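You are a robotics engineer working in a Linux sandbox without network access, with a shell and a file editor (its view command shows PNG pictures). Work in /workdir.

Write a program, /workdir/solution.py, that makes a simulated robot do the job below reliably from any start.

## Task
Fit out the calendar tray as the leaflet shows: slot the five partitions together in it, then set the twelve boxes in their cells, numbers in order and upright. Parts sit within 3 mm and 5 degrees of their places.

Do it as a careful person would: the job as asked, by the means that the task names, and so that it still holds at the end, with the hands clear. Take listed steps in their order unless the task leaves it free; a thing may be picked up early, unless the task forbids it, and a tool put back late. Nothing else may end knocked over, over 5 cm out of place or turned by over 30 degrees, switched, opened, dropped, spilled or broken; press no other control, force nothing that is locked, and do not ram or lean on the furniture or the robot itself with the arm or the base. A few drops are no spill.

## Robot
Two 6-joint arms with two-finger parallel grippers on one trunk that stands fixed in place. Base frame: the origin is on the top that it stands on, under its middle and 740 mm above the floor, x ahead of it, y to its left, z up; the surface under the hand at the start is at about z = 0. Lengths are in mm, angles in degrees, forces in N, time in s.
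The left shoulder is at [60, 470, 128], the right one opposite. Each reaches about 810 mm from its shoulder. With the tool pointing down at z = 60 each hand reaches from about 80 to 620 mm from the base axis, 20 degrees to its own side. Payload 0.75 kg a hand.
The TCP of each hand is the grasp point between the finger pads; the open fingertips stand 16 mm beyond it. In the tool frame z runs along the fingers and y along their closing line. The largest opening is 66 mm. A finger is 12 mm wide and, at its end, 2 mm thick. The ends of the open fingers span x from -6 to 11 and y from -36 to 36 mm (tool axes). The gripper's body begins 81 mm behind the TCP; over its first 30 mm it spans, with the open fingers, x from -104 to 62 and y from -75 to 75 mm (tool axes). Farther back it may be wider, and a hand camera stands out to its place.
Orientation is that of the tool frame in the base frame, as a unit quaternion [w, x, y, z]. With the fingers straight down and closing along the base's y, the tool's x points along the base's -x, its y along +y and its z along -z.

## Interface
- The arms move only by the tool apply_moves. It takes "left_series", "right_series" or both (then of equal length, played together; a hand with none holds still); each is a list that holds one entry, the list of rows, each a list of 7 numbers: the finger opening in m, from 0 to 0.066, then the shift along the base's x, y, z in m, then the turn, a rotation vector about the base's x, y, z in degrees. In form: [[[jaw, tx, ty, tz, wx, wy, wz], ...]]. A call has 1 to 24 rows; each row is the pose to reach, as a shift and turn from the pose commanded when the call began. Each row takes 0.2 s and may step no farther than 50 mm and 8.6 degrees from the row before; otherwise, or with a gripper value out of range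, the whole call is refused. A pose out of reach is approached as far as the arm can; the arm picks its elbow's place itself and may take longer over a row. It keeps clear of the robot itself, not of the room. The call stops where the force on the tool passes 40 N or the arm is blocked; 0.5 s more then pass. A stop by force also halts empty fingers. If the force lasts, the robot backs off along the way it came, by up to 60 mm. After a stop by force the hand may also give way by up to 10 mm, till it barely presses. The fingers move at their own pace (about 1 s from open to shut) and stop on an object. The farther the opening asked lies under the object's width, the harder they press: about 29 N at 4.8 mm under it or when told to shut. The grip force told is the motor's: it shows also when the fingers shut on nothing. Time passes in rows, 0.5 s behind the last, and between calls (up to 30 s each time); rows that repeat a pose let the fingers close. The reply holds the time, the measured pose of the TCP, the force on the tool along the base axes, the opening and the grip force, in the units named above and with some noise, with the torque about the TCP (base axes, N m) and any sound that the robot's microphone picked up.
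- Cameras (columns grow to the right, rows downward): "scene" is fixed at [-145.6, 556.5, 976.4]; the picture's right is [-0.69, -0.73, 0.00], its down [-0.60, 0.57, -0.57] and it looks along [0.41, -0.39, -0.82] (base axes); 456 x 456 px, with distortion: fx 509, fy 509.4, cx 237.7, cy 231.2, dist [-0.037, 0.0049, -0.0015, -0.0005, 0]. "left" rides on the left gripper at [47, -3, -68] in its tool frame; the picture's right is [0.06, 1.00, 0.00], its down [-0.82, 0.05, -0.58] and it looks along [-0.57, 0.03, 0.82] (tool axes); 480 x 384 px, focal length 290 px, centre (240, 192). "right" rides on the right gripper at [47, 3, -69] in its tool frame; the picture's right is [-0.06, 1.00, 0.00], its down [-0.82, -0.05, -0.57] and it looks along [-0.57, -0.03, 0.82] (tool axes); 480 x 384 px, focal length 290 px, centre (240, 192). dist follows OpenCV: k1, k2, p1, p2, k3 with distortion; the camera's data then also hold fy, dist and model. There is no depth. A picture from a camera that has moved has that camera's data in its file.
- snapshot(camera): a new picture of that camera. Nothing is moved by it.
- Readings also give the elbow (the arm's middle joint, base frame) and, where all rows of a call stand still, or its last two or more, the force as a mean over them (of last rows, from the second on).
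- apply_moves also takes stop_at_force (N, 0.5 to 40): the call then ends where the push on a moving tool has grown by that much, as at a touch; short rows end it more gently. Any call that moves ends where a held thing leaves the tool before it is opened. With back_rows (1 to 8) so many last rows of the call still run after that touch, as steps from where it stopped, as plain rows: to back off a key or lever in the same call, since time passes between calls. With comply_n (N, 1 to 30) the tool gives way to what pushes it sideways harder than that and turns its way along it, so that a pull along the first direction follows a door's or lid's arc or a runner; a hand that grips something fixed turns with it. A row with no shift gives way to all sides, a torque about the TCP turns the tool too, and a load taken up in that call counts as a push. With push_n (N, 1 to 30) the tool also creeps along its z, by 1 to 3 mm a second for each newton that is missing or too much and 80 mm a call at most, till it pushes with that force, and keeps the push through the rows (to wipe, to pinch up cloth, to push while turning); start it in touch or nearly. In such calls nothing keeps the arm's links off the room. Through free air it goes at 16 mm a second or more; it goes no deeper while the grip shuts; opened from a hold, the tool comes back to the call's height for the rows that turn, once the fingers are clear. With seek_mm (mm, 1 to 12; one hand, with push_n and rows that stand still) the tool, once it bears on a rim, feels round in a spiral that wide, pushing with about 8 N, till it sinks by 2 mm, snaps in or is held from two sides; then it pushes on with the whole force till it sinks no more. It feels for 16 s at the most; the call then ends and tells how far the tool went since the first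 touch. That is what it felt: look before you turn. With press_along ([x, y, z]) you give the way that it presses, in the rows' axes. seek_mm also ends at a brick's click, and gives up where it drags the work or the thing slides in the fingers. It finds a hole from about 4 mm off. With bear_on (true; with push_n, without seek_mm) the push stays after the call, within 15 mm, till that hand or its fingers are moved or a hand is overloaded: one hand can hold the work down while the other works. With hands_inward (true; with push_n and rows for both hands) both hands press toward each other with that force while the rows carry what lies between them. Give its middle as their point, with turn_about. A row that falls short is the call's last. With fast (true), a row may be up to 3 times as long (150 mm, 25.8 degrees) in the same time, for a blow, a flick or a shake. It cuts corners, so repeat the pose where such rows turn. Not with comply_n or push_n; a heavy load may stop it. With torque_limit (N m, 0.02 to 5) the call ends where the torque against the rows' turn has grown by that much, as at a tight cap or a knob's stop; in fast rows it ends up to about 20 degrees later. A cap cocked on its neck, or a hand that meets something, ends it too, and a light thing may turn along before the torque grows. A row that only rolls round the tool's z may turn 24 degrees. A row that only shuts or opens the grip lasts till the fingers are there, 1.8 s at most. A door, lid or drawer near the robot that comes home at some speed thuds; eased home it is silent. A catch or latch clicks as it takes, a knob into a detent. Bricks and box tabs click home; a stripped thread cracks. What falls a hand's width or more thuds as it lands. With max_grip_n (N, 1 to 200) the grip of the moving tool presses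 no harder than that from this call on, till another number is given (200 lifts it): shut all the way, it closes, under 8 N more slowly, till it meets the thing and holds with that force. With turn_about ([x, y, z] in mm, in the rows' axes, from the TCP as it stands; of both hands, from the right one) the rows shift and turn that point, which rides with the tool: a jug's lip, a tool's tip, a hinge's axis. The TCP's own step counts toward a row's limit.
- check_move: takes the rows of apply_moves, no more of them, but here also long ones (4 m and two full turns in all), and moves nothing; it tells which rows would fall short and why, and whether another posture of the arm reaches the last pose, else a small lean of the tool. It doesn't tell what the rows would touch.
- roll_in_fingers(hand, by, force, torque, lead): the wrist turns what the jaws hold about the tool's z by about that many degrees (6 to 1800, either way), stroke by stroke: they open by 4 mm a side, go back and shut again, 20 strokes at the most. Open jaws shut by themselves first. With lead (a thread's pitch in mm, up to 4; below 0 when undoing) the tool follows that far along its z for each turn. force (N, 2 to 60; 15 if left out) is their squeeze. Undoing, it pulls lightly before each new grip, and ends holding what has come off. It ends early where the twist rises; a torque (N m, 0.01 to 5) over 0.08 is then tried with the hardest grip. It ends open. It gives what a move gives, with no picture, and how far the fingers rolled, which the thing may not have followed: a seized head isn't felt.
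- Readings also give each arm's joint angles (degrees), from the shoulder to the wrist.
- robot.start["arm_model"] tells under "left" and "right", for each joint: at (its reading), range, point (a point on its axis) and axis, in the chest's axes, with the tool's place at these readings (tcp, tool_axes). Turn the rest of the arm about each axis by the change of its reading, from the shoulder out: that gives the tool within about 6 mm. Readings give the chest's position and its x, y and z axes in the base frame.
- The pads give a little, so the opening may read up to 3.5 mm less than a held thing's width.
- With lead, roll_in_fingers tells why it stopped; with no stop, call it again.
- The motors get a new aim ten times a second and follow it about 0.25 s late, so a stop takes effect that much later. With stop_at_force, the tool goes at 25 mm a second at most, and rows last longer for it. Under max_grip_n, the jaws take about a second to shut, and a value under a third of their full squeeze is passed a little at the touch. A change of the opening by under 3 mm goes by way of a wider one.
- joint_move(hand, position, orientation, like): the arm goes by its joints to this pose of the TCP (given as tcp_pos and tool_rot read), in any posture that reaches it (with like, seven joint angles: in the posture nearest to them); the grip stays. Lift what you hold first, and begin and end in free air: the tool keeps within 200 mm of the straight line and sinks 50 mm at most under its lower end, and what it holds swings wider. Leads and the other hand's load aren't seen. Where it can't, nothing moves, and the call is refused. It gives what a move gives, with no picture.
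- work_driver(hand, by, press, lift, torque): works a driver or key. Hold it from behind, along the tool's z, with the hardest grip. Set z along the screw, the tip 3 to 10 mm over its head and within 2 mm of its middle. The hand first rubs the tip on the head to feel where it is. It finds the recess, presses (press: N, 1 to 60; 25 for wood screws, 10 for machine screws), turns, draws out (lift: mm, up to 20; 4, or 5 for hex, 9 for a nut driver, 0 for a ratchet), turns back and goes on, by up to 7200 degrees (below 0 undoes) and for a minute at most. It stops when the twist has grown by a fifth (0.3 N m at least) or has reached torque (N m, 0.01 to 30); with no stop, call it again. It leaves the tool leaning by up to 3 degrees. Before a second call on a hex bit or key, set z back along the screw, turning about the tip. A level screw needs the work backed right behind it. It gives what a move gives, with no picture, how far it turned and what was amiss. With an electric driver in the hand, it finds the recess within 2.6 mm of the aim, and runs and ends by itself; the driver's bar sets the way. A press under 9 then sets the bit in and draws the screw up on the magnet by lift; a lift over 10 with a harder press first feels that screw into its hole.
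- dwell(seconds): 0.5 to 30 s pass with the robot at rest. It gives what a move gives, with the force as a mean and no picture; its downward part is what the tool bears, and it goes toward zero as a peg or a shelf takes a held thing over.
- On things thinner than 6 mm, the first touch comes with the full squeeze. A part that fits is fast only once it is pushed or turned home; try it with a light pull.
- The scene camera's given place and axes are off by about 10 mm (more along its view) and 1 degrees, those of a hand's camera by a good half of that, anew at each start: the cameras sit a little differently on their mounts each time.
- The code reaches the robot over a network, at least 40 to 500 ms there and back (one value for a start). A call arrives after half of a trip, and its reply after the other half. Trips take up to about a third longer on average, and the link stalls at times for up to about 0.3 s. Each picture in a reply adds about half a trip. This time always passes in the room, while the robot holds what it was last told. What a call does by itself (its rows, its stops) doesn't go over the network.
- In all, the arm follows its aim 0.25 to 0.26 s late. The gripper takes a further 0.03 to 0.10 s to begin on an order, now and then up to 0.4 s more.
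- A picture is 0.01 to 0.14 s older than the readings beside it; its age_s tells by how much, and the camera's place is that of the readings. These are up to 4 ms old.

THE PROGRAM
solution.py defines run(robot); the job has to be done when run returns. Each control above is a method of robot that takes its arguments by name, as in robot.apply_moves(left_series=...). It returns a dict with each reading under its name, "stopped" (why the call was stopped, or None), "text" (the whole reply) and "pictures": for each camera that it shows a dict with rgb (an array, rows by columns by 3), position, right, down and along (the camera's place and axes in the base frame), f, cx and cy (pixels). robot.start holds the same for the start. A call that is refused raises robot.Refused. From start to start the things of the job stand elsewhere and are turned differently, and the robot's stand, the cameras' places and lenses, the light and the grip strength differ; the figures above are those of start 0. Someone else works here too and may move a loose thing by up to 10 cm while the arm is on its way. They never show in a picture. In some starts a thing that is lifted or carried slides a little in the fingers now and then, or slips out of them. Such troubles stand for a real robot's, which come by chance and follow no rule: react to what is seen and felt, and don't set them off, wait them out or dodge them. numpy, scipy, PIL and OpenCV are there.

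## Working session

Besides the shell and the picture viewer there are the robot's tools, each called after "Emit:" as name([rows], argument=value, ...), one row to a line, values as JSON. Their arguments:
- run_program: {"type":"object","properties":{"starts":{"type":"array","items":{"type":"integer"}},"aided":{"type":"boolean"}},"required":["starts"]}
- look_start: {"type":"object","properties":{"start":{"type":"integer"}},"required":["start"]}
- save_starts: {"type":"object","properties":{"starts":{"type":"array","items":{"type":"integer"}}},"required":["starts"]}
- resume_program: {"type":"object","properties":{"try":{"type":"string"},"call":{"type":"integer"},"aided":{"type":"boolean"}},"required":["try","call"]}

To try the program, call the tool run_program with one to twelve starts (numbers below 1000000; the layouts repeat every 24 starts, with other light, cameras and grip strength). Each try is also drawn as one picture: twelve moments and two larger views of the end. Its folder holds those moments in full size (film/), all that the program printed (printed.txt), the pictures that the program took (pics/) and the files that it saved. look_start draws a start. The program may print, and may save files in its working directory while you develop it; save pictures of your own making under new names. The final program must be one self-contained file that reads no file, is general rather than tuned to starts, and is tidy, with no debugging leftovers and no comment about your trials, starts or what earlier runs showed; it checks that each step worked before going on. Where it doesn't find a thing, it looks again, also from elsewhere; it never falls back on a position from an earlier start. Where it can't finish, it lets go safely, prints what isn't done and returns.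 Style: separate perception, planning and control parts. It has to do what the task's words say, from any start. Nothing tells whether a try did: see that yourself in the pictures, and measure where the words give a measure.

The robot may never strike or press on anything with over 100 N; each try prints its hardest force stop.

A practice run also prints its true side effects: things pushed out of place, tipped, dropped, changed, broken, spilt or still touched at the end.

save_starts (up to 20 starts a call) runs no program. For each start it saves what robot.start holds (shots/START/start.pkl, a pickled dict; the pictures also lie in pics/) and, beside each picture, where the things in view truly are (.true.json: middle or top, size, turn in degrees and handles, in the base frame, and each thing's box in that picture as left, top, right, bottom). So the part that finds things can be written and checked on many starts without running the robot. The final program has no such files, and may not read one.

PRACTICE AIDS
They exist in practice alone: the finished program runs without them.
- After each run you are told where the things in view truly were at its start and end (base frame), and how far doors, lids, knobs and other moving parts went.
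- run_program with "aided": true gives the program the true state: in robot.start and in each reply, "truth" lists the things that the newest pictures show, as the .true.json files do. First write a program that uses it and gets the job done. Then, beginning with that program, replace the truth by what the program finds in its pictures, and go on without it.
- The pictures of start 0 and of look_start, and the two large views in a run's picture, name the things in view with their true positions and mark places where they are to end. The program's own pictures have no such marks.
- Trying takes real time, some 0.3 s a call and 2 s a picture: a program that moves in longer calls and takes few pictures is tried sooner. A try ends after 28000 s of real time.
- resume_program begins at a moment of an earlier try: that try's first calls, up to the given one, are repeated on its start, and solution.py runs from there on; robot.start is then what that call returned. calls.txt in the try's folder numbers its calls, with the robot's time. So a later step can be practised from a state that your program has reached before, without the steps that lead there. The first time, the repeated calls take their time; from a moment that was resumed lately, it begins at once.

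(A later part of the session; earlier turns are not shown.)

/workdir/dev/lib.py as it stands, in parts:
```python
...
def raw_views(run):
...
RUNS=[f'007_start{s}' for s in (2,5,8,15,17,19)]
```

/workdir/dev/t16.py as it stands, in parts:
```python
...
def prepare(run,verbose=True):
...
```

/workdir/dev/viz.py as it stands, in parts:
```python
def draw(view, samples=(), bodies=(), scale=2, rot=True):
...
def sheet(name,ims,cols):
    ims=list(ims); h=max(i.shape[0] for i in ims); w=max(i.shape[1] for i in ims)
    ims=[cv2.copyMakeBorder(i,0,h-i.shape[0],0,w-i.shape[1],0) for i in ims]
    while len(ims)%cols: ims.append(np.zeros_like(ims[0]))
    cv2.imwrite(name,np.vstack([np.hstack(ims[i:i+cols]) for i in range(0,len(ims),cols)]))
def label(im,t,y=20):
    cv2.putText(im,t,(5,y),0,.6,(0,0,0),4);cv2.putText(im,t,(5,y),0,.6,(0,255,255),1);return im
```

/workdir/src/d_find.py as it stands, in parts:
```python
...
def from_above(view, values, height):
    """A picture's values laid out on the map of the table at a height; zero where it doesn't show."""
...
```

```bash
cd /workdir; cat src/e_kinematics.py src/f_calibration.py; cat dev/ctl0.py dev/e4.py dev/lib.py dev/t16.py dev/viz.py
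```

```text
# =====================================================================================
# Planning: the arms' kinematics
# =====================================================================================

DOWN = np.diag([-1.0, 1.0, -1.0])
MOVING_JOINTS = [0, 1, 3, 4, 5, 6]


def hand_pose(x, y, z, yaw, lean=0.0):
    """The fingers point down, or by `lean` toward where the camera looks; it looks toward `yaw`."""
    return pose((x, y, z), rotation((0, 0, yaw)) @ rotation((0, -lean, 0)) @ DOWN)


class Kinematics:
    """Closed forms for one arm, with the elbow up. The left arm mirrors the right one."""

    def __init__(self, model, chest):
        points, tcp = np.array(model["point"]), np.array(model["tcp"])
        upper = points[3] - points[1]
        self.shoulder = points[1] + np.round(chest)
        self.lengths = [np.linalg.norm(v) for v in (upper, points[5] - points[3], tcp - points[5])]
        self.crank = math.degrees(math.atan2(math.hypot(*upper[:2]), upper[2])) - model["at"][1]
        self.mirror = np.diag([1.0, round(model["axis"][0][2]), 1.0])
        self.limits = np.array(model["range"], float)[MOVING_JOINTS]
        self.limits[2, 0] = 20

    def joint_places(self, joints):
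        """Shoulder, elbow and wrist."""
        swing, upper, fore = RAD * np.array([joints[0], joints[1] + self.crank, joints[1] + joints[2]])
        radial = self.mirror @ (math.cos(swing), math.sin(swing), 0)
        links = [length * (radial * math.sin(angle) + (0, 0, math.cos(angle)))
                 for length, angle in zip(self.lengths, (upper, fore))]
        return np.cumsum([self.shoulder, *links], axis=0)

    def forward(self, joints):
        turn = rotation((0, 0, joints[0])) @ rotation((0, joints[1] + joints[2], 0)) @ rotation((0, 0, joints[3]))
        turn = self.mirror @ turn @ rotation((0, joints[4], 0)) @ rotation((0, 0, joints[5])) @ self.mirror
        return pose(self.joint_places(joints)[2] + self.lengths[2] * turn[:, 2], turn)

    def solve(self, hands):
        """The joint angles for one pose of the tool or for many; NaN where it is too far."""
        upper, fore, tool = self.lengths
        wrist = (hands[..., :3, 3] - tool * hands[..., :3, 2] - self.shoulder) @ self.mirror
        turn = self.mirror @ hands[..., :3, :3] @ self.mirror
        x, y, z = np.moveaxis(wrist, -1, 0)
        span, swing, slope = np.linalg.norm(wrist, axis=-1), np.arctan2(y, x), np.arctan2(np.hypot(x, y), z)
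        with np.errstate(invalid="ignore"):
            raised = slope - np.arccos((upper ** 2 + span ** 2 - fore ** 2) / (2 * upper * span))
            pitch = slope + np.arccos((fore ** 2 + span ** 2 - upper ** 2) / (2 * fore * span))
        c, s, cp, sp = np.cos(swing), np.sin(swing), np.cos(pitch), np.sin(pitch)
        forearm = np.stack([c * cp, s * cp, -sp, -s, c, 0 * c, c * sp, s * sp, cp], -1)
        rest = forearm.reshape(turn.shape) @ turn
        shoulder = raised - self.crank * RAD
        return np.stack([swing, shoulder, pitch - shoulder, np.arctan2(rest[..., 1, 2], rest[..., 0, 2]),
                         np.arccos(rest[..., 2, 2].clip(-1, 1)),
                         np.arctan2(rest[..., 2, 1], -rest[..., 2, 0])], -1) / RAD

    def slack(self, hands):
        """How many degrees the joints stay within their ranges; negative where a pose is out of reach."""
        joints = self.solve(hands)
        room = np.minimum(joints - self.limits[:, 0], self.limits[:, 1] - joints)
        room[..., 4] = np.minimum(room[..., 4], joints[..., 4] - 10)
        return np.nan_to_num(room.min(-1), nan=-99)

    def jacobian(self, joints):
        """The tool's step in its own axes for one degree of each joint."""
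        here = self.forward(joints)
        return np.array([step_between(here, self.forward(joints + 0.01 * e)) for e in np.eye(6)]).T / 0.01


# =====================================================================================
# Perception: where the hands truly are
# =====================================================================================

class Calibration:
    """A Kalman filter over each arm's errors and the tray's pose, fed by pictures of the tray.

    An arm's errors: its base's pose, its joints' offsets, the sag of shoulder and elbow,
    the tool's pose on the wrist, and what is left at the posture of its latest picture.
    """

    ARM_SPREAD = np.array([2, 2, 2, 0.3, 0.3, 0.3, 1.3, 1.3, 1.6, 2.6, 1.6, 2.6, 1, 0.3,
                           0.7, 0.7, 0.7, 0.3, 0.3, 0.3, 0.5, 0.5, 0.5, 0.2, 0.2, 0.1])
    TRAY_SPREAD = np.array([15, 15, 0.3, 0.05, 0.05, 4])

    def __init__(self, kinematics):
        self.kinematics, count = kinematics, len(self.ARM_SPREAD)
        self.slots = {side: np.arange(count) + i * count for i, side in enumerate(kinematics)}
        self.covariance = spread(*self.ARM_SPREAD, *self.ARM_SPREAD, *self.TRAY_SPREAD)
        self.errors = np.zeros(2 * count)
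        self.tray = Frame(np.eye(4), TRAY)
        for side in kinematics:
            position = self._jacobian(side, np.array([45, 10, 80, 0, 90, 45.0]), relative=False)[:3]
            gain = self.covariance @ position.T
            self.covariance -= gain @ np.linalg.solve(position @ gain + spread(4, 4, 4), gain.T)

    def _joint_errors(self, side, joints, errors):
        upper = np.sin(RAD * (joints[..., 1:2] + self.kinematics[side].crank))
        fore = np.sin(RAD * (joints[..., 1:2] + joints[..., 2:3]))
        return errors[6:12] + errors[12] * 0.75 * (upper + fore) * np.eye(6)[1] + errors[13] * fore * np.eye(6)[2]

    def _mountings(self, side, errors):
        shoulder = pose(self.kinematics[side].shoulder)
        return nudged(shoulder, errors[:6]) @ inverse(shoulder), nudged(np.eye(4), errors[14:20] + errors[20:])

    def hand(self, side, joints, errors=None):
        """The tool's true pose at these readings of the joints."""
        errors = self.errors[self.slots[side]] if errors is None else errors
        base, tool = self._mountings(side, errors)
        return base @ self.kinematics[side].forward(joints + self._joint_errors(side, joints, errors)) @ tool

    def joints(self, side, hands):
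        """The readings at which the tool truly has this pose, or these poses."""
        errors = self.errors[self.slots[side]]
        base, tool = self._mountings(side, errors)
        true = self.kinematics[side].solve(inverse(base) @ hands @ inverse(tool))
        return true - self._joint_errors(side, true - errors[6:12], errors)

    def _jacobian(self, side, joints, relative=True):
        """How the errors move the hand, or move it against the tray."""
        errors, here = self.errors[self.slots[side]], self.hand(side, joints)
        jacobian = np.zeros((6, len(self.covariance)))
        for slot, change in zip(self.slots[side], 0.01 * np.eye(len(errors))):
            jacobian[:, slot] = step_between(here, self.hand(side, joints, errors + change)) / 0.01
        if relative:
            jacobian[:, -6:] = -step_transfer(inverse(self.tray.pose) @ here)
        return jacobian

    def expect(self, view):
        """Puts a view where the filter has it and gives the prior for fitting it to the tray."""
        local = self.slots[view.side][20:]
        self.errors[local] = self.covariance[local] = self.covariance[:, local] = 0
        self.covariance[local, local] = self.ARM_SPREAD[20:] ** 2
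        view.carrier.pose = self.hand(view.side, view.joints)
        jacobian = self._jacobian(view.side, view.joints)
        return Prior(view.carrier, view.carrier.pose, jacobian @ self.covariance @ jacobian.T)

    def learn(self, view, fit):
        """Takes up what a fit has found about the hand's pose against the tray."""
        before, seen = self.covariance, inverse(self.tray.pose) @ view.carrier.pose
        jacobian = self._jacobian(view.side, view.joints)
        expected = jacobian @ before @ jacobian.T
        gain = before @ jacobian.T @ np.linalg.inv(expected)
        for _ in range(3):
            step = gain @ step_between(self.hand(view.side, view.joints), self.tray.pose @ seen)
            self.errors += step[:-6]
            self.tray.pose = nudged(self.tray.pose, step[-6:])
        self.covariance = before - gain @ (expected - fit.spread_of(view.carrier)) @ gain.T

import pickle,time
np.set_printoptions(linewidth=200,suppress=True,precision=2)
def tcp(r,h):
    q=r[h+'_tool_rot']; return pose(r[h+'_tcp_pos'],Rotation.from_quat([*q[1:],q[0]]).as_matrix())
def quat(H):
    q=Rotation.from_matrix(H[:3,:3]).as_quat(); return [float(q[3]),*map(float,q[:3])]
def mirrored(H):
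    M=np.diag([1.,-1,1,1]); return M@H@M
class Ctl:
    def __init__(s,robot):
        s.r=robot; s.last=robot.start; s.log=[('start',robot.start,None)]
        s.K={h:Kinematics(robot.start['arm_model'][h],robot.start['chest position']) for h in ('left','right')}
        s.told={h:s.K[h].solve(pose(robot.start[h+'_tcp_pos'],DOWN)) for h in s.K}; s.jaw={h:66 for h in s.K}
    def q(s,h): return s.K[h].solve(tcp(s.last,h))
    def rec(s,tag,rep):
        if 'left_tcp_pos' in rep: s.last=rep
        s.log.append((tag,rep,{h:q.copy() for h,q in s.told.items()})); return rep
    def path(s,h,q0,q1,n):
        k=s.K[h]; A,B=k.forward(q0),k.forward(q1)
        cyl=lambda H:np.array([math.hypot(*(H[:2,3]-k.shoulder[:2])),math.atan2(*(H[1::-1,3]-k.shoulder[1::-1])),H[2,3]])
        out=[]
        for t in np.arange(1,n+1)/n:
            r,a,z=cyl(A)+t*(cyl(B)-cyl(A))
            out.append(pose((k.shoulder[0]+r*math.cos(a),k.shoulder[1]+r*math.sin(a),z),k.forward(q0+t*(q1-q0))[:3,:3]))
        return out
    def go(s,goals,hold=0,step=45,n=1,tag='move',**kw):
        for h,q in goals.items():
            P=[s.K[h].forward(s.told[h])]+s.path(h,s.told[h],q,8)
            d=np.array([step_between(a,b) for a,b in zip(P,P[1:])])
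            n=max(n,math.ceil(8*np.linalg.norm(d[:,:3],axis=1).max()/step),math.ceil(8*np.linalg.norm(d[:,3:],axis=1).max()/7.5))
        P={h:s.path(h,s.told[h],q,n) for h,q in goals.items()}
        P={h:p+p[-1:]*hold for h,p in P.items()}
        for i in range(0,n+hold,20):
            ser={}
            for h,p in P.items():
                A=s.K[h].forward(s.told[h])
                ser[h+'_series']=[[[float(x) for x in (s.jaw[h]/1000,*(B[:3,3]-A[:3,3])/1000,*rotvec_of(B[:3,:3]@A[:3,:3].T))] for B in p[i:i+20]]]
                s.told[h]=s.K[h].solve(p[i:i+20][-1])
            rep=s.rec(tag,s.r.apply_moves(**ser,**kw))
            if rep['stopped']: print('STOP',rep['stopped'])
        return rep
    def both(s,H,**kw): return s.go({'right':s.K['right'].solve(H),'left':s.K['left'].solve(mirrored(H))},**kw)
    def to(s,h,H,**kw):
        assert s.K[h].slack(H)>0,(h,H,s.K[h].solve(H))
        return s.go({h:s.K[h].solve(H)},**kw)
    def snap(s,c,tag=''): return s.rec('snap '+tag,s.r.snapshot(camera=c))
    def save(s,name='log.pkl'): pickle.dump(s.log,open(name,'wb'))
SURVEY=[(300,-190,-165,-20),(340,-170,150,-20),(220,-270,100,-20),(380,-270,70,-10),(380,-390,30,-10),(360,-510,-10,-15),(260,-350,-95,-15)]
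def run(robot):
    c=Ctl(robot); rng=np.random.default_rng(int(robot.start['left_tcp_pos'][1]*10))
    c.both(hand_pose(320,-250,280,0))
    for x,y,yaw,lean in SURVEY:
        c.both(hand_pose(x,y,280,yaw,lean),hold=1); c.snap('left','survey'); c.snap('right','survey')
    c.both(hand_pose(250,-350,240,0))
    for h in ('right','left'):
        M=(lambda H:H) if h=='right' else mirrored
        for p in [(220,-60,190,40,0),(320,-90,150,90,5),(390,-90,170,130,0),(290,-20,120,0,0)]:
            c.to(h,M(hand_pose(*p)),hold=1); c.snap(h,'tray')
        n=0
        while n<3:
            H=M(hand_pose(rng.uniform(180,400),rng.uniform(-480,-150),120,rng.uniform(-180,180),rng.uniform(-20,15)))
            if c.K[h].slack(H)<10 or np.linalg.norm(H[:2,3]-c.K[h].shoulder[:2])<260: continue
            c.to(h,H,hold=1); c.snap(h,'low'); n+=1
        c.to(h,M(hand_pose(250,-350,240,0)))
    c.save()
import pickle,time,glob,json,sys,os
os.chdir('/workdir')
for f in sorted(glob.glob('src/*.py'))+['dev/viz.py']: exec(compile(open(f).read(),f,'exec'))
np.set_printoptions(linewidth=200,suppress=True,precision=2)
def tcp(r,h):
    q=r[h+'_tool_rot']; return pose(r[h+'_tcp_pos'],Rotation.from_quat([*q[1:],q[0]]).as_matrix())
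def campose(p): 
    return pose(p['position'],Rotation.from_matrix(np.array([p['right'],p['down'],p['along']]).T).as_matrix())
def old_views(run):
    L=pickle.load(open(f'runs/{run}/log.pkl','rb')); out=[]
    for e in L:
        r=e[1]
        if 'left_tcp_pos' in r: last=r
        for c,p in r.get('pictures',{}).items():
            if c=='scene': continue
            H=tcp(last,c); v=View(p,Frame(H),inverse(H)@campose(p)); v.read=H; v.hand=c; v.q=np.array(last[c+'_joint angles'])[MOVING_JOINTS]; v.opening=last[c+'_opening']; v.reading=last
            out.append(v)
    return out
TRUTH={int(k):v for k,v in json.load(open('dev/truth.json')).items()}
WORDS='one two three four five six seven eight nine ten eleven twelve'.split()
def true_things(run):
    s=int(run.split('start')[1]); T={(t['name'],*t['centre']):t for t in TRUTH[s%24]}
    for e in pickle.load(open(f'runs/{run}/log.pkl','rb')):
        for t in e[1].get('truth',[]): T[(t['name'],*t['centre'])]=t
    out=[]
    for t in T.values():
        k=BOXES[WORDS.index(t['name'].split()[1])] if 'box' in t['name'] else LONG if 'long' in t['name'] else SHORT
        f=Frame(flat_pose(*t['centre'][:2],t['foot_top_z'][0],t['yaw']),k.shape); f.kind=k; out.append(f)
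    return out
def raw_views(run):
    L=pickle.load(open(f'runs/{run}/log.pkl','rb')); out=[]; st=L[0][1]
    K={h:Kinematics(st['arm_model'][h],st['chest position']) for h in ('left','right')}
    M={h:inverse(tcp(st,h))@campose(st['pictures'][h]) for h in K}
    for e in L:
        r=e[1]
        if 'left_tcp_pos' in r: last=r
        for c,p in r.get('pictures',{}).items():
            if c=='scene': continue
            H=campose(p)@inverse(M[c]); v=View(p,Frame(H),M[c]); v.read=H; v.hand=c; v.k=K[c]; v.q=K[c].solve(H); v.opening=last[c+'_opening']; v.tag=e[0]; v.picture=p
            out.append(v)
    return out
RUNS=[f'007_start{s}' for s in (2,5,8,15,17,19)]
exec(open('/workdir/dev/lib.py').read())
D=pickle.load(open('dev/truecam.pkl','rb'))
def prepare(run,verbose=True):
    V=raw_views(run); t0=time.time()
    for h in ('left','right'):
        W=[v for v in V if v.hand==h]; P=[v.picture for v in W[:8]]
        a,m=locate_camera(P,W[0].mount); tint=table_tint(P)
        for v in W:
            v.mount=m; v.tint=tint; v.side=h; v.joints=v.q; v.cover(v.carrier.pose,finger_shape(66)+finger_mounts(66),4)
    cal=Calibration({h:[v for v in V if v.hand==h][0].k for h in ('left','right')}); t1=time.time()
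    S=sorted([(*spot_tray(v),v) for v in V if v.tag in('start','snap survey')],key=lambda r:-r[0]); t2=time.time()
    if verbose: print(run,D[run]['tray'][:2,3],[(round(s[0],2),*s[1][:2,3].astype(int).tolist(),round(yaw_of(s[1]))) for s in S[:9]])
    cal.tray.pose=S[0][1]; A=[]
    for v in [s[2] for s in S if s[0]>.9]+[v for v in V if v.tag=='snap tray']:
        f=Fit([(v,cal.tray,[cal.tray])],[cal.expect(v)]).run(45); a=f.agreement(cal.tray); A.append(a)
        if a[0]>.7 and a[1]>60: cal.learn(v,f)
    if verbose: print(np.array(A).T.round(1),cal.tray.pose[:3,3],yaw_of(cal.tray.pose),np.diff([t0,t1,t2,time.time()]))
    for v in V: v.carrier.pose=cal.hand(v.side,v.joints)
    return V,cal
if __name__=='__main__':
  for run in RUNS:
    V,cal=prepare(run)
    G=D[run]['tray']@pose((0,0,.4))@inverse(cal.tray.pose)
    E=np.array([np.r_[(G@v.carrier.pose)[:3,3]-d['true'][:3,3],rotvec_of((G@v.carrier.pose)[:3,:3]@d['true'][:3,:3].T)] for v,d in zip(V,D[run]['views']) if np.sqrt(np.diag(d['cov']))[:3].max()<.8])
    print('  rms',np.sqrt((E**2).mean(0)),'max',abs(E).max(0))
def draw(view, samples=(), bodies=(), scale=2, rot=True):
    im=cv2.resize(view.rgb[:,:,::-1],None,fx=scale,fy=scale,interpolation=cv2.INTER_CUBIC)
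    cov=cv2.resize(view.covered,None,fx=scale,fy=scale,interpolation=cv2.INTER_NEAREST)>0
    im[cov]=im[cov]//2+np.array([60,0,60],np.uint8)
    P=lambda p:tuple(np.clip(np.rint(((np.asarray(p)+.5)*scale-.5)*16),-1e6,1e6).astype(int).tolist())
    for b in bodies:
        for s in b.shape:
            px,d=view.project(apply(b.pose,s.edges))
            for e,dd in zip(px,d):
                if dd.min()>10: cv2.line(im,P(e[0]),P(e[1]),(255,255,0),1,cv2.LINE_AA,4)
    for s in samples:
        if s.view is not view: continue
        px=view.project(apply(s.body.pose,s.points))[0]
        for p,m,c in zip(px,s.matched(),s.crease):
            cv2.circle(im,P(p),20,((255,255,0) if c else (0,255,0)) if m else ((255,0,255) if c else (0,0,255)),-1,cv2.LINE_AA,4)
    return np.ascontiguousarray(im[::-1,::-1]) if rot and im.shape[0]!=im.shape[1] else im
def sheet(name,ims,cols):
    ims=list(ims); h=max(i.shape[0] for i in ims); w=max(i.shape[1] for i in ims)
    ims=[cv2.copyMakeBorder(i,0,h-i.shape[0],0,w-i.shape[1],0) for i in ims]
    while len(ims)%cols: ims.append(np.zeros_like(ims[0]))
    cv2.imwrite(name,np.vstack([np.hstack(ims[i:i+cols]) for i in range(0,len(ims),cols)]))
def label(im,t,y=20):
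    cv2.putText(im,t,(5,y),0,.6,(0,0,0),4);cv2.putText(im,t,(5,y),0,.6,(0,255,255),1);return im
```

View /workdir/start0/pics/000_scene.png

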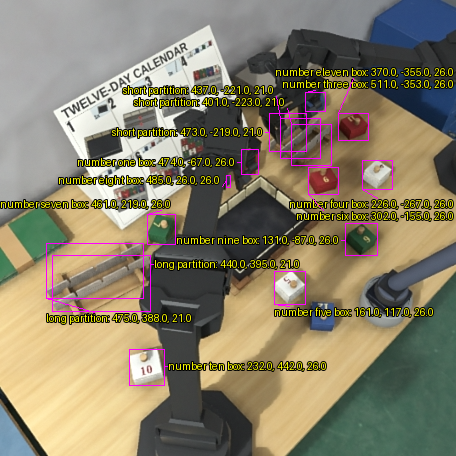

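```bash
cd /workdir; ls view | tail -30; ls runs/007_start2 runs/007_start2/pics | head -30; cat dev/t17.py; python -c "
import json
T=json.load(open('dev/truth.json'))
for t in T['0']: print(t)
"; python - <<'E'
import pickle,numpy as np
s=pickle.load(open('/workdir/shots/0/start.pkl','rb'))
print(s['arm_model']['right'])
E
```

```text
a.png
b.png
c.png
lay0.png
lay1.png
scenes0.png
scenes1.png
scenes2.png
scenes3.png
runs/007_start2:
calls.txt
film
film.png
log.pkl
pics
printed.txt
solution.py

runs/007_start2/pics:
000_left.json
000_left.png
000_right.json
000_right.png
000_scene.json
000_scene.png
005_left.json
005_left.png
006_right.json
006_right.png
009_left.json
009_left.png
010_right.json
010_right.png
012_left.json
012_left.png
013_right.json
013_right.png
016_left.json
016_left.png
__name__='x'
exec(open('/workdir/dev/t16.py').read())
for run in RUNS:
    V,cal=prepare(run,False); T=true_things(run); t=time.time()
    F=find_parts([v for v in V if v.tag in('start','snap survey')],[],cal.tray)
    G=D[run]['tray']@inverse(cal.tray.pose); print(run,len(T),len(F),round(time.time()-t,1)); used=set(); E=[]
    for p in F:
        P=G@p.pose; t=min(T,key=lambda t:np.linalg.norm(t.pose[:2,3]-P[:2,3])); e=step_between(t.pose,P); yw=wrapped(yaw_of(P)-yaw_of(t.pose))
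        if not p.is_box: yw=wrapped(2*yw)/2
        ok=t.kind is p.kind and np.linalg.norm(e[:2])<5 and abs(yw)<5
        if ok: used.add(t);E.append([*e[:3],yw,p.agreement,p.merit])
        else: print('   BAD',p.kind.name,P[:3,3],round(yaw_of(P)),'ag',round(p.agreement,2),round(p.merit),'nearest',t.kind.name,e[:3],round(yw))
    print('   max',abs(np.array(E)).max(0),'min',np.array(E).min(0)[4:],'missing',[(t.kind.name,t.pose[:2,3]) for t in T if t not in used])
{'name': 'long partition', 'centre': [440.0, 395.0, 21.0], 'size': [218.0, 3.0, 32.0], 'yaw': -102.0, 'tilt': 0, 'foot_top_z': [5.0, 37.0], 'box': [370, 152, 480, 191]}
{'name': 'long partition', 'centre': [475.0, 388.0, 21.0], 'size': [218.0, 3.0, 32.0], 'yaw': -102.0, 'tilt': 0, 'foot_top_z': [5.0, 37.0]}
{'name': 'short partition', 'centre': [401.0, -223.0, 21.0], 'size': [155.0, 3.0, 32.0], 'yaw': -87.0, 'tilt': 0, 'foot_top_z': [5.0, 37.0]}
{'name': 'short partition', 'centre': [437.0, -221.0, 21.0], 'size': [155.0, 3.0, 32.0], 'yaw': -87.0, 'tilt': 0, 'foot_top_z': [5.0, 37.0]}
{'name': 'short partition', 'centre': [473.0, -219.0, 21.0], 'size': [155.0, 3.0, 32.0], 'yaw': -87.0, 'tilt': 0, 'foot_top_z': [5.0, 37.0]}
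{'name': 'number one box', 'centre': [474.0, -67.0, 26.0], 'size': [44.0, 48.0, 51.0], 'yaw': 38.0, 'tilt': 0, 'foot_top_z': [0.0, 51.0]}
{'name': 'number two box', 'centre': [245.0, 292.0, 26.0], 'size': [54.0, 48.0, 51.0], 'yaw': 142.0, 'tilt': 0, 'foot_top_z': [0.0, 51.0], 'box': [404, 0, 432, 5]}
{'name': 'number three box', 'centre': [511.0, -353.0, 26.0], 'size': [54.0, 48.0, 51.0], 'yaw': 52.0, 'tilt': 0, 'foot_top_z': [0.0, 51.0]}
{'name': 'number four box', 'centre': [226.0, -267.0, 26.0], 'size': [44.0, 48.0, 51.0], 'yaw': 1.0, 'tilt': 0, 'foot_top_z': [0.0, 51.0]}
{'name': 'number five box', 'centre': [161.0, 117.0, 26.0], 'size': [44.0, 42.0, 51.0], 'yaw': 85.0, 'tilt': 0, 'foot_top_z': [0.0, 51.0]}
{'name': 'number six box', 'centre': [302.0, -155.0, 26.0], 'size': [54.0, 42.0, 51.0], 'yaw': -115.0, 'tilt': 0, 'foot_top_z': [0.0, 51.0]}
{'name': 'number seven box', 'centre': [461.0, 219.0, 26.0], 'size': [54.0, 42.0, 51.0], 'yaw': 120.0, 'tilt': 0, 'foot_top_z': [0.0, 51.0], 'box': [260, 157, 322, 218]}
{'name': 'number eight box', 'centre': [485.0, 26.0, 26.0], 'size': [44.0, 42.0, 51.0], 'yaw': 174.0, 'tilt': 0, 'foot_top_z': [0.0, 51.0], 'box': [114, 179, 147, 227]}
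{'name': 'number nine box', 'centre': [131.0, -87.0, 26.0], 'size': [44.0, 48.0, 51.0], 'yaw': -97.0, 'tilt': 0, 'foot_top_z': [0.0, 51.0]}
{'name': 'number ten box', 'centre': [232.0, 442.0, 26.0], 'size': [54.0, 48.0, 51.0], 'yaw': -118.0, 'tilt': 0, 'foot_top_z': [0.0, 51.0]}
{'name': 'number eleven box', 'centre': [370.0, -355.0, 26.0], 'size': [54.0, 48.0, 51.0], 'yaw': 74.0, 'tilt': 0, 'foot_top_z': [0.0, 51.0]}
{'at': [54.71, 32.62, 0.0, 43.54, 0.07, 104.71, 54.58], 'range': [[-175.0, 175.0], [-104.0, 70.0], [0.0, 0.0], [2.0, 178.0], [-175.0, 175.0], [-105.0, 126.0], [-175.0, 175.0]], 'point': [[60.0, -470.0, -48.0], [60.0, -470.0, 0.0], [60.0, -470.0, 0.0], [182.4, -297.1, 220.6], [294.6, -138.6, 268.5], [350.7, -59.3, 292.4], [349.6, -60.5, 187.7]], 'axis': [[0.0, 0.0, 1.0], [-0.8162, 0.5777, 0.0], [0.0, 0.0, 0.0], [-0.8162, 0.5777, 0.0], [0.5609, 0.7925, 0.2393], [-0.8164, 0.5775, 0.0012], [-0.0097, -0.0117, -0.9999]], 'slides': [False, False, False, False, False, False, False], 'tcp': [348.8, -61.6, 92.7], 'tool_axes': [[-1.0, -0.0018, 0.009], [-0.0019, 0.9999, -0.0117], [-0.0089, -0.0117, -0.9999]]}
```

```bash
cd /workdir; cat dev/mont.py; ls runs/007_start2/pics/*.png | wc -l; python dev/mont.py view/a.png 1.3 3 1 $(ls runs/007_start2/pics/*_right.png | sed -n '1p;5p;6p;9p;10p;12p')
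```

```text
import sys, cv2, numpy as np, glob, os
# usage: mont.py out scale cols rot files...
out=sys.argv[1]; sc=float(sys.argv[2]); cols=int(sys.argv[3]); rot=int(sys.argv[4])
ims=[]
for f in sys.argv[5:]:
    im=cv2.imread(f)
    if im.shape[:2]!=(384,480): im=cv2.resize(im,(480,384))
    elif rot: im=im[::-1,::-1]
    im=cv2.resize(im,None,fx=sc,fy=sc,interpolation=cv2.INTER_CUBIC)
    cv2.putText(im,os.path.basename(f)[:-4],(5,20),0,.7,(0,255,255),2)
    ims.append(im)
while len(ims)%cols: ims.append(np.zeros_like(ims[0]))
cv2.imwrite(out,np.vstack([np.hstack(ims[i:i+cols]) for i in range(0,len(ims),cols)]))
31
```

View /workdir/view/a.png

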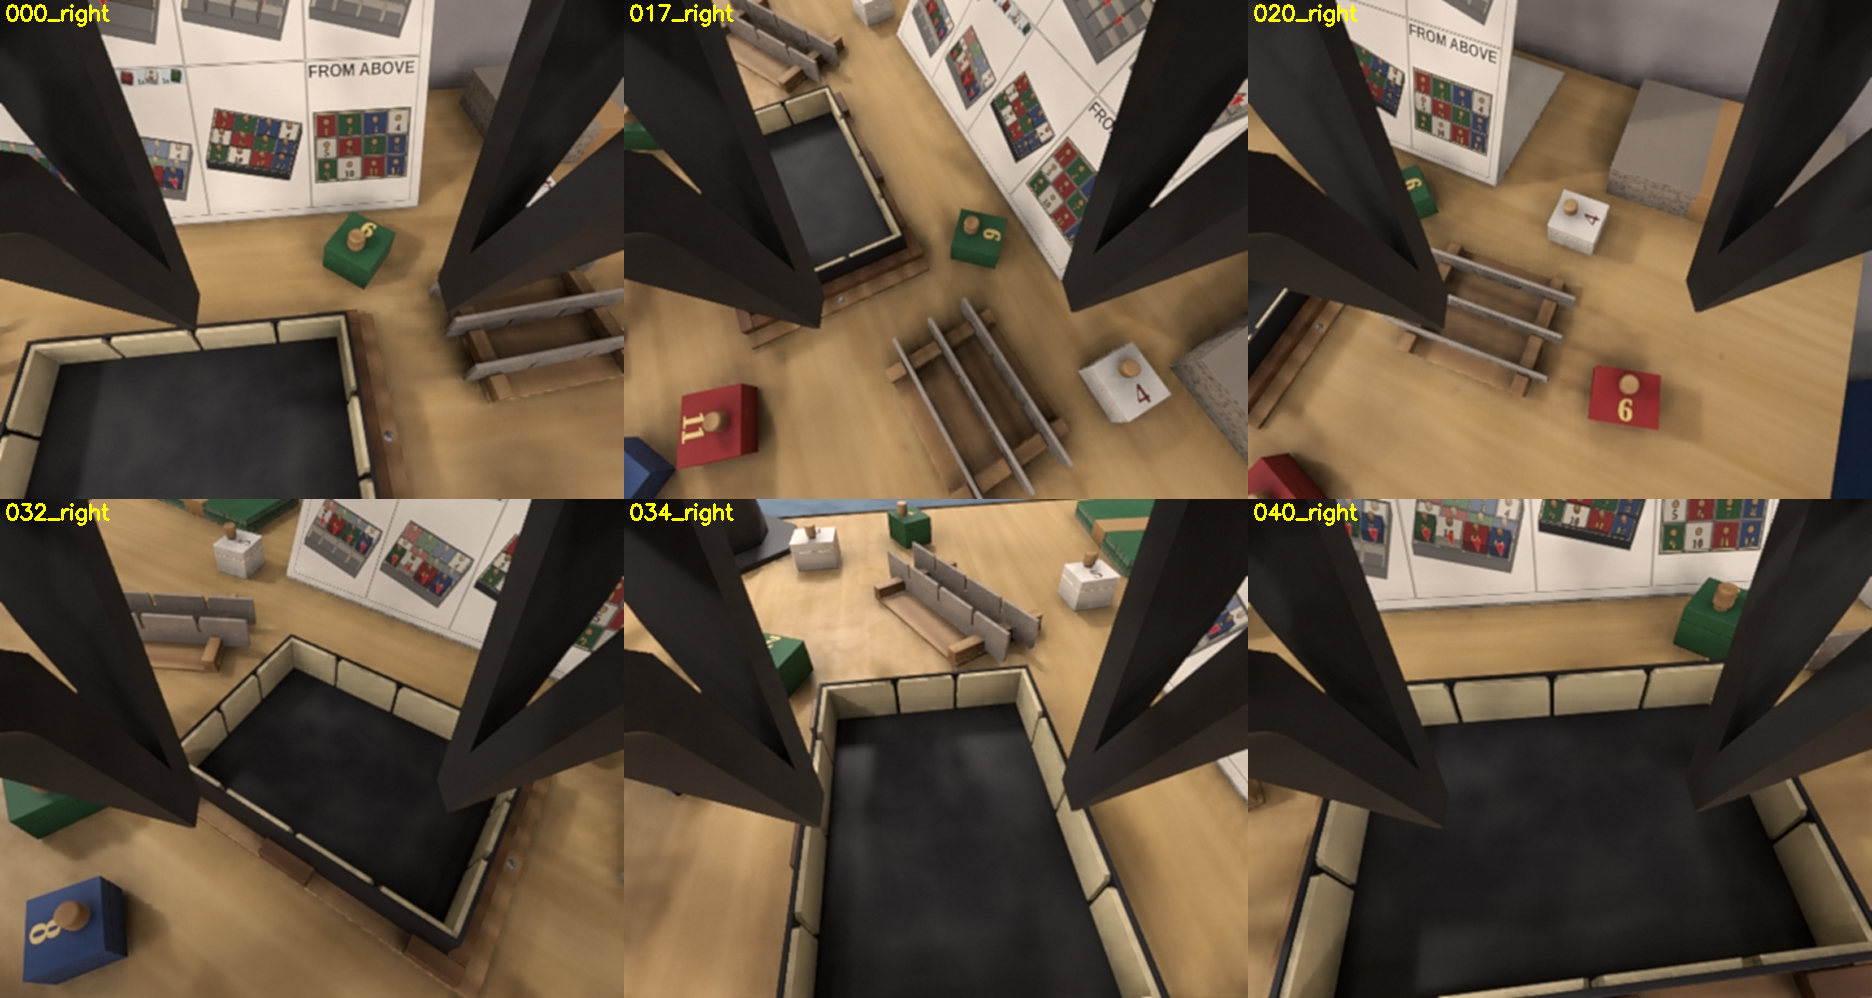

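```bash
cd /workdir; cat > dev/t19.py <<'E'
exec(open('/workdir/dev/lib.py').read())
D=pickle.load(open('dev/truecam.pkl','rb'))
ims=[]
for run in RUNS[:6]:
    V=raw_views(run)
    print(run,D[run].keys(),D[run]['views'][0].keys())
    break
for s in (0,1,2,3,4,5,8,11,15,17,19,22):
    st=pickle.load(open(f'shots/{s}/start.pkl','rb')); im=st['pictures']['scene']['rgb'][:300,:380,::-1]
    ims.append(label(cv2.resize(np.ascontiguousarray(im),None,fx=1.25,fy=1.25),str(s)))
sheet('view/a.png',ims,4)
E
python dev/t19.py
```

```text
007_start2 dict_keys(['tray', 'views']) dict_keys(['hand', 'q', 'read', 'true', 'cov', 'score', 'tag'])
```

View /workdir/view/a.png

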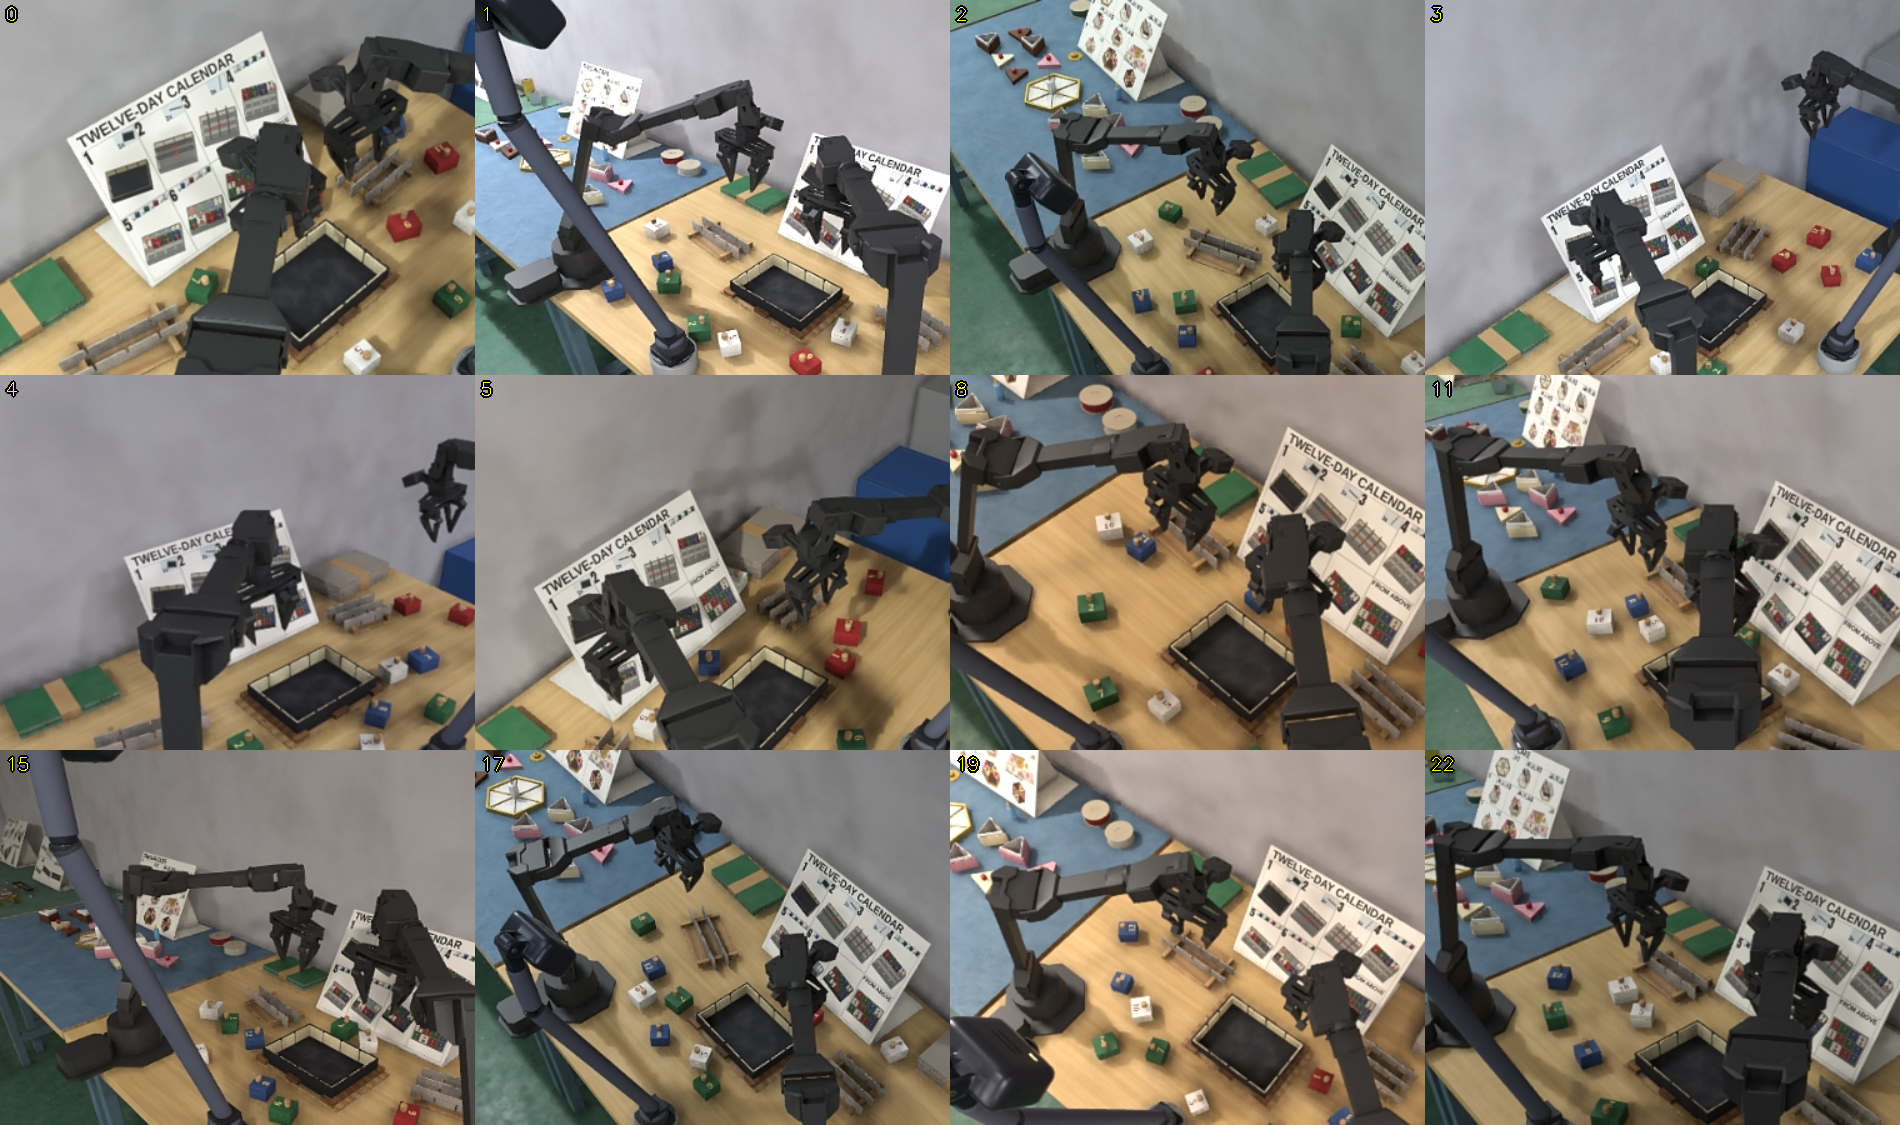

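```bash
cd /workdir; cat > dev/t19.py <<'E'
__name__='x'
exec(open('/workdir/dev/t16.py').read())
ims=[];P={}
for run in RUNS:
    V,cal=prepare(run,False); P[run]=(V,cal)
    W=[v for v in V if v.tag in('start','snap survey')]
    n=sum(from_above(v,np.ones(v.covered.shape),0) for v in W)
    w=sum(from_above(v,v.materials==WHITE,0) for v in W)
    o=sum(from_above(v,v.materials==WOOD,0) for v in W)
    im=np.uint8(np.stack([w,w,np.maximum(w,o*.6)],-1)/np.maximum(n,1)[...,None]*255)
    im=np.ascontiguousarray(im.transpose(1,0,2)[::-1,::-1][:260])
    ims.append(label(im,run))
sheet('view/a.png',ims,2)
V,cal=P[RUNS[0]]
sheet('view/b.png',[draw(v,scale=1) for v in V if v.tag in('start','snap survey')],4)
E
python dev/t19.py
```

```text
(no output)
```

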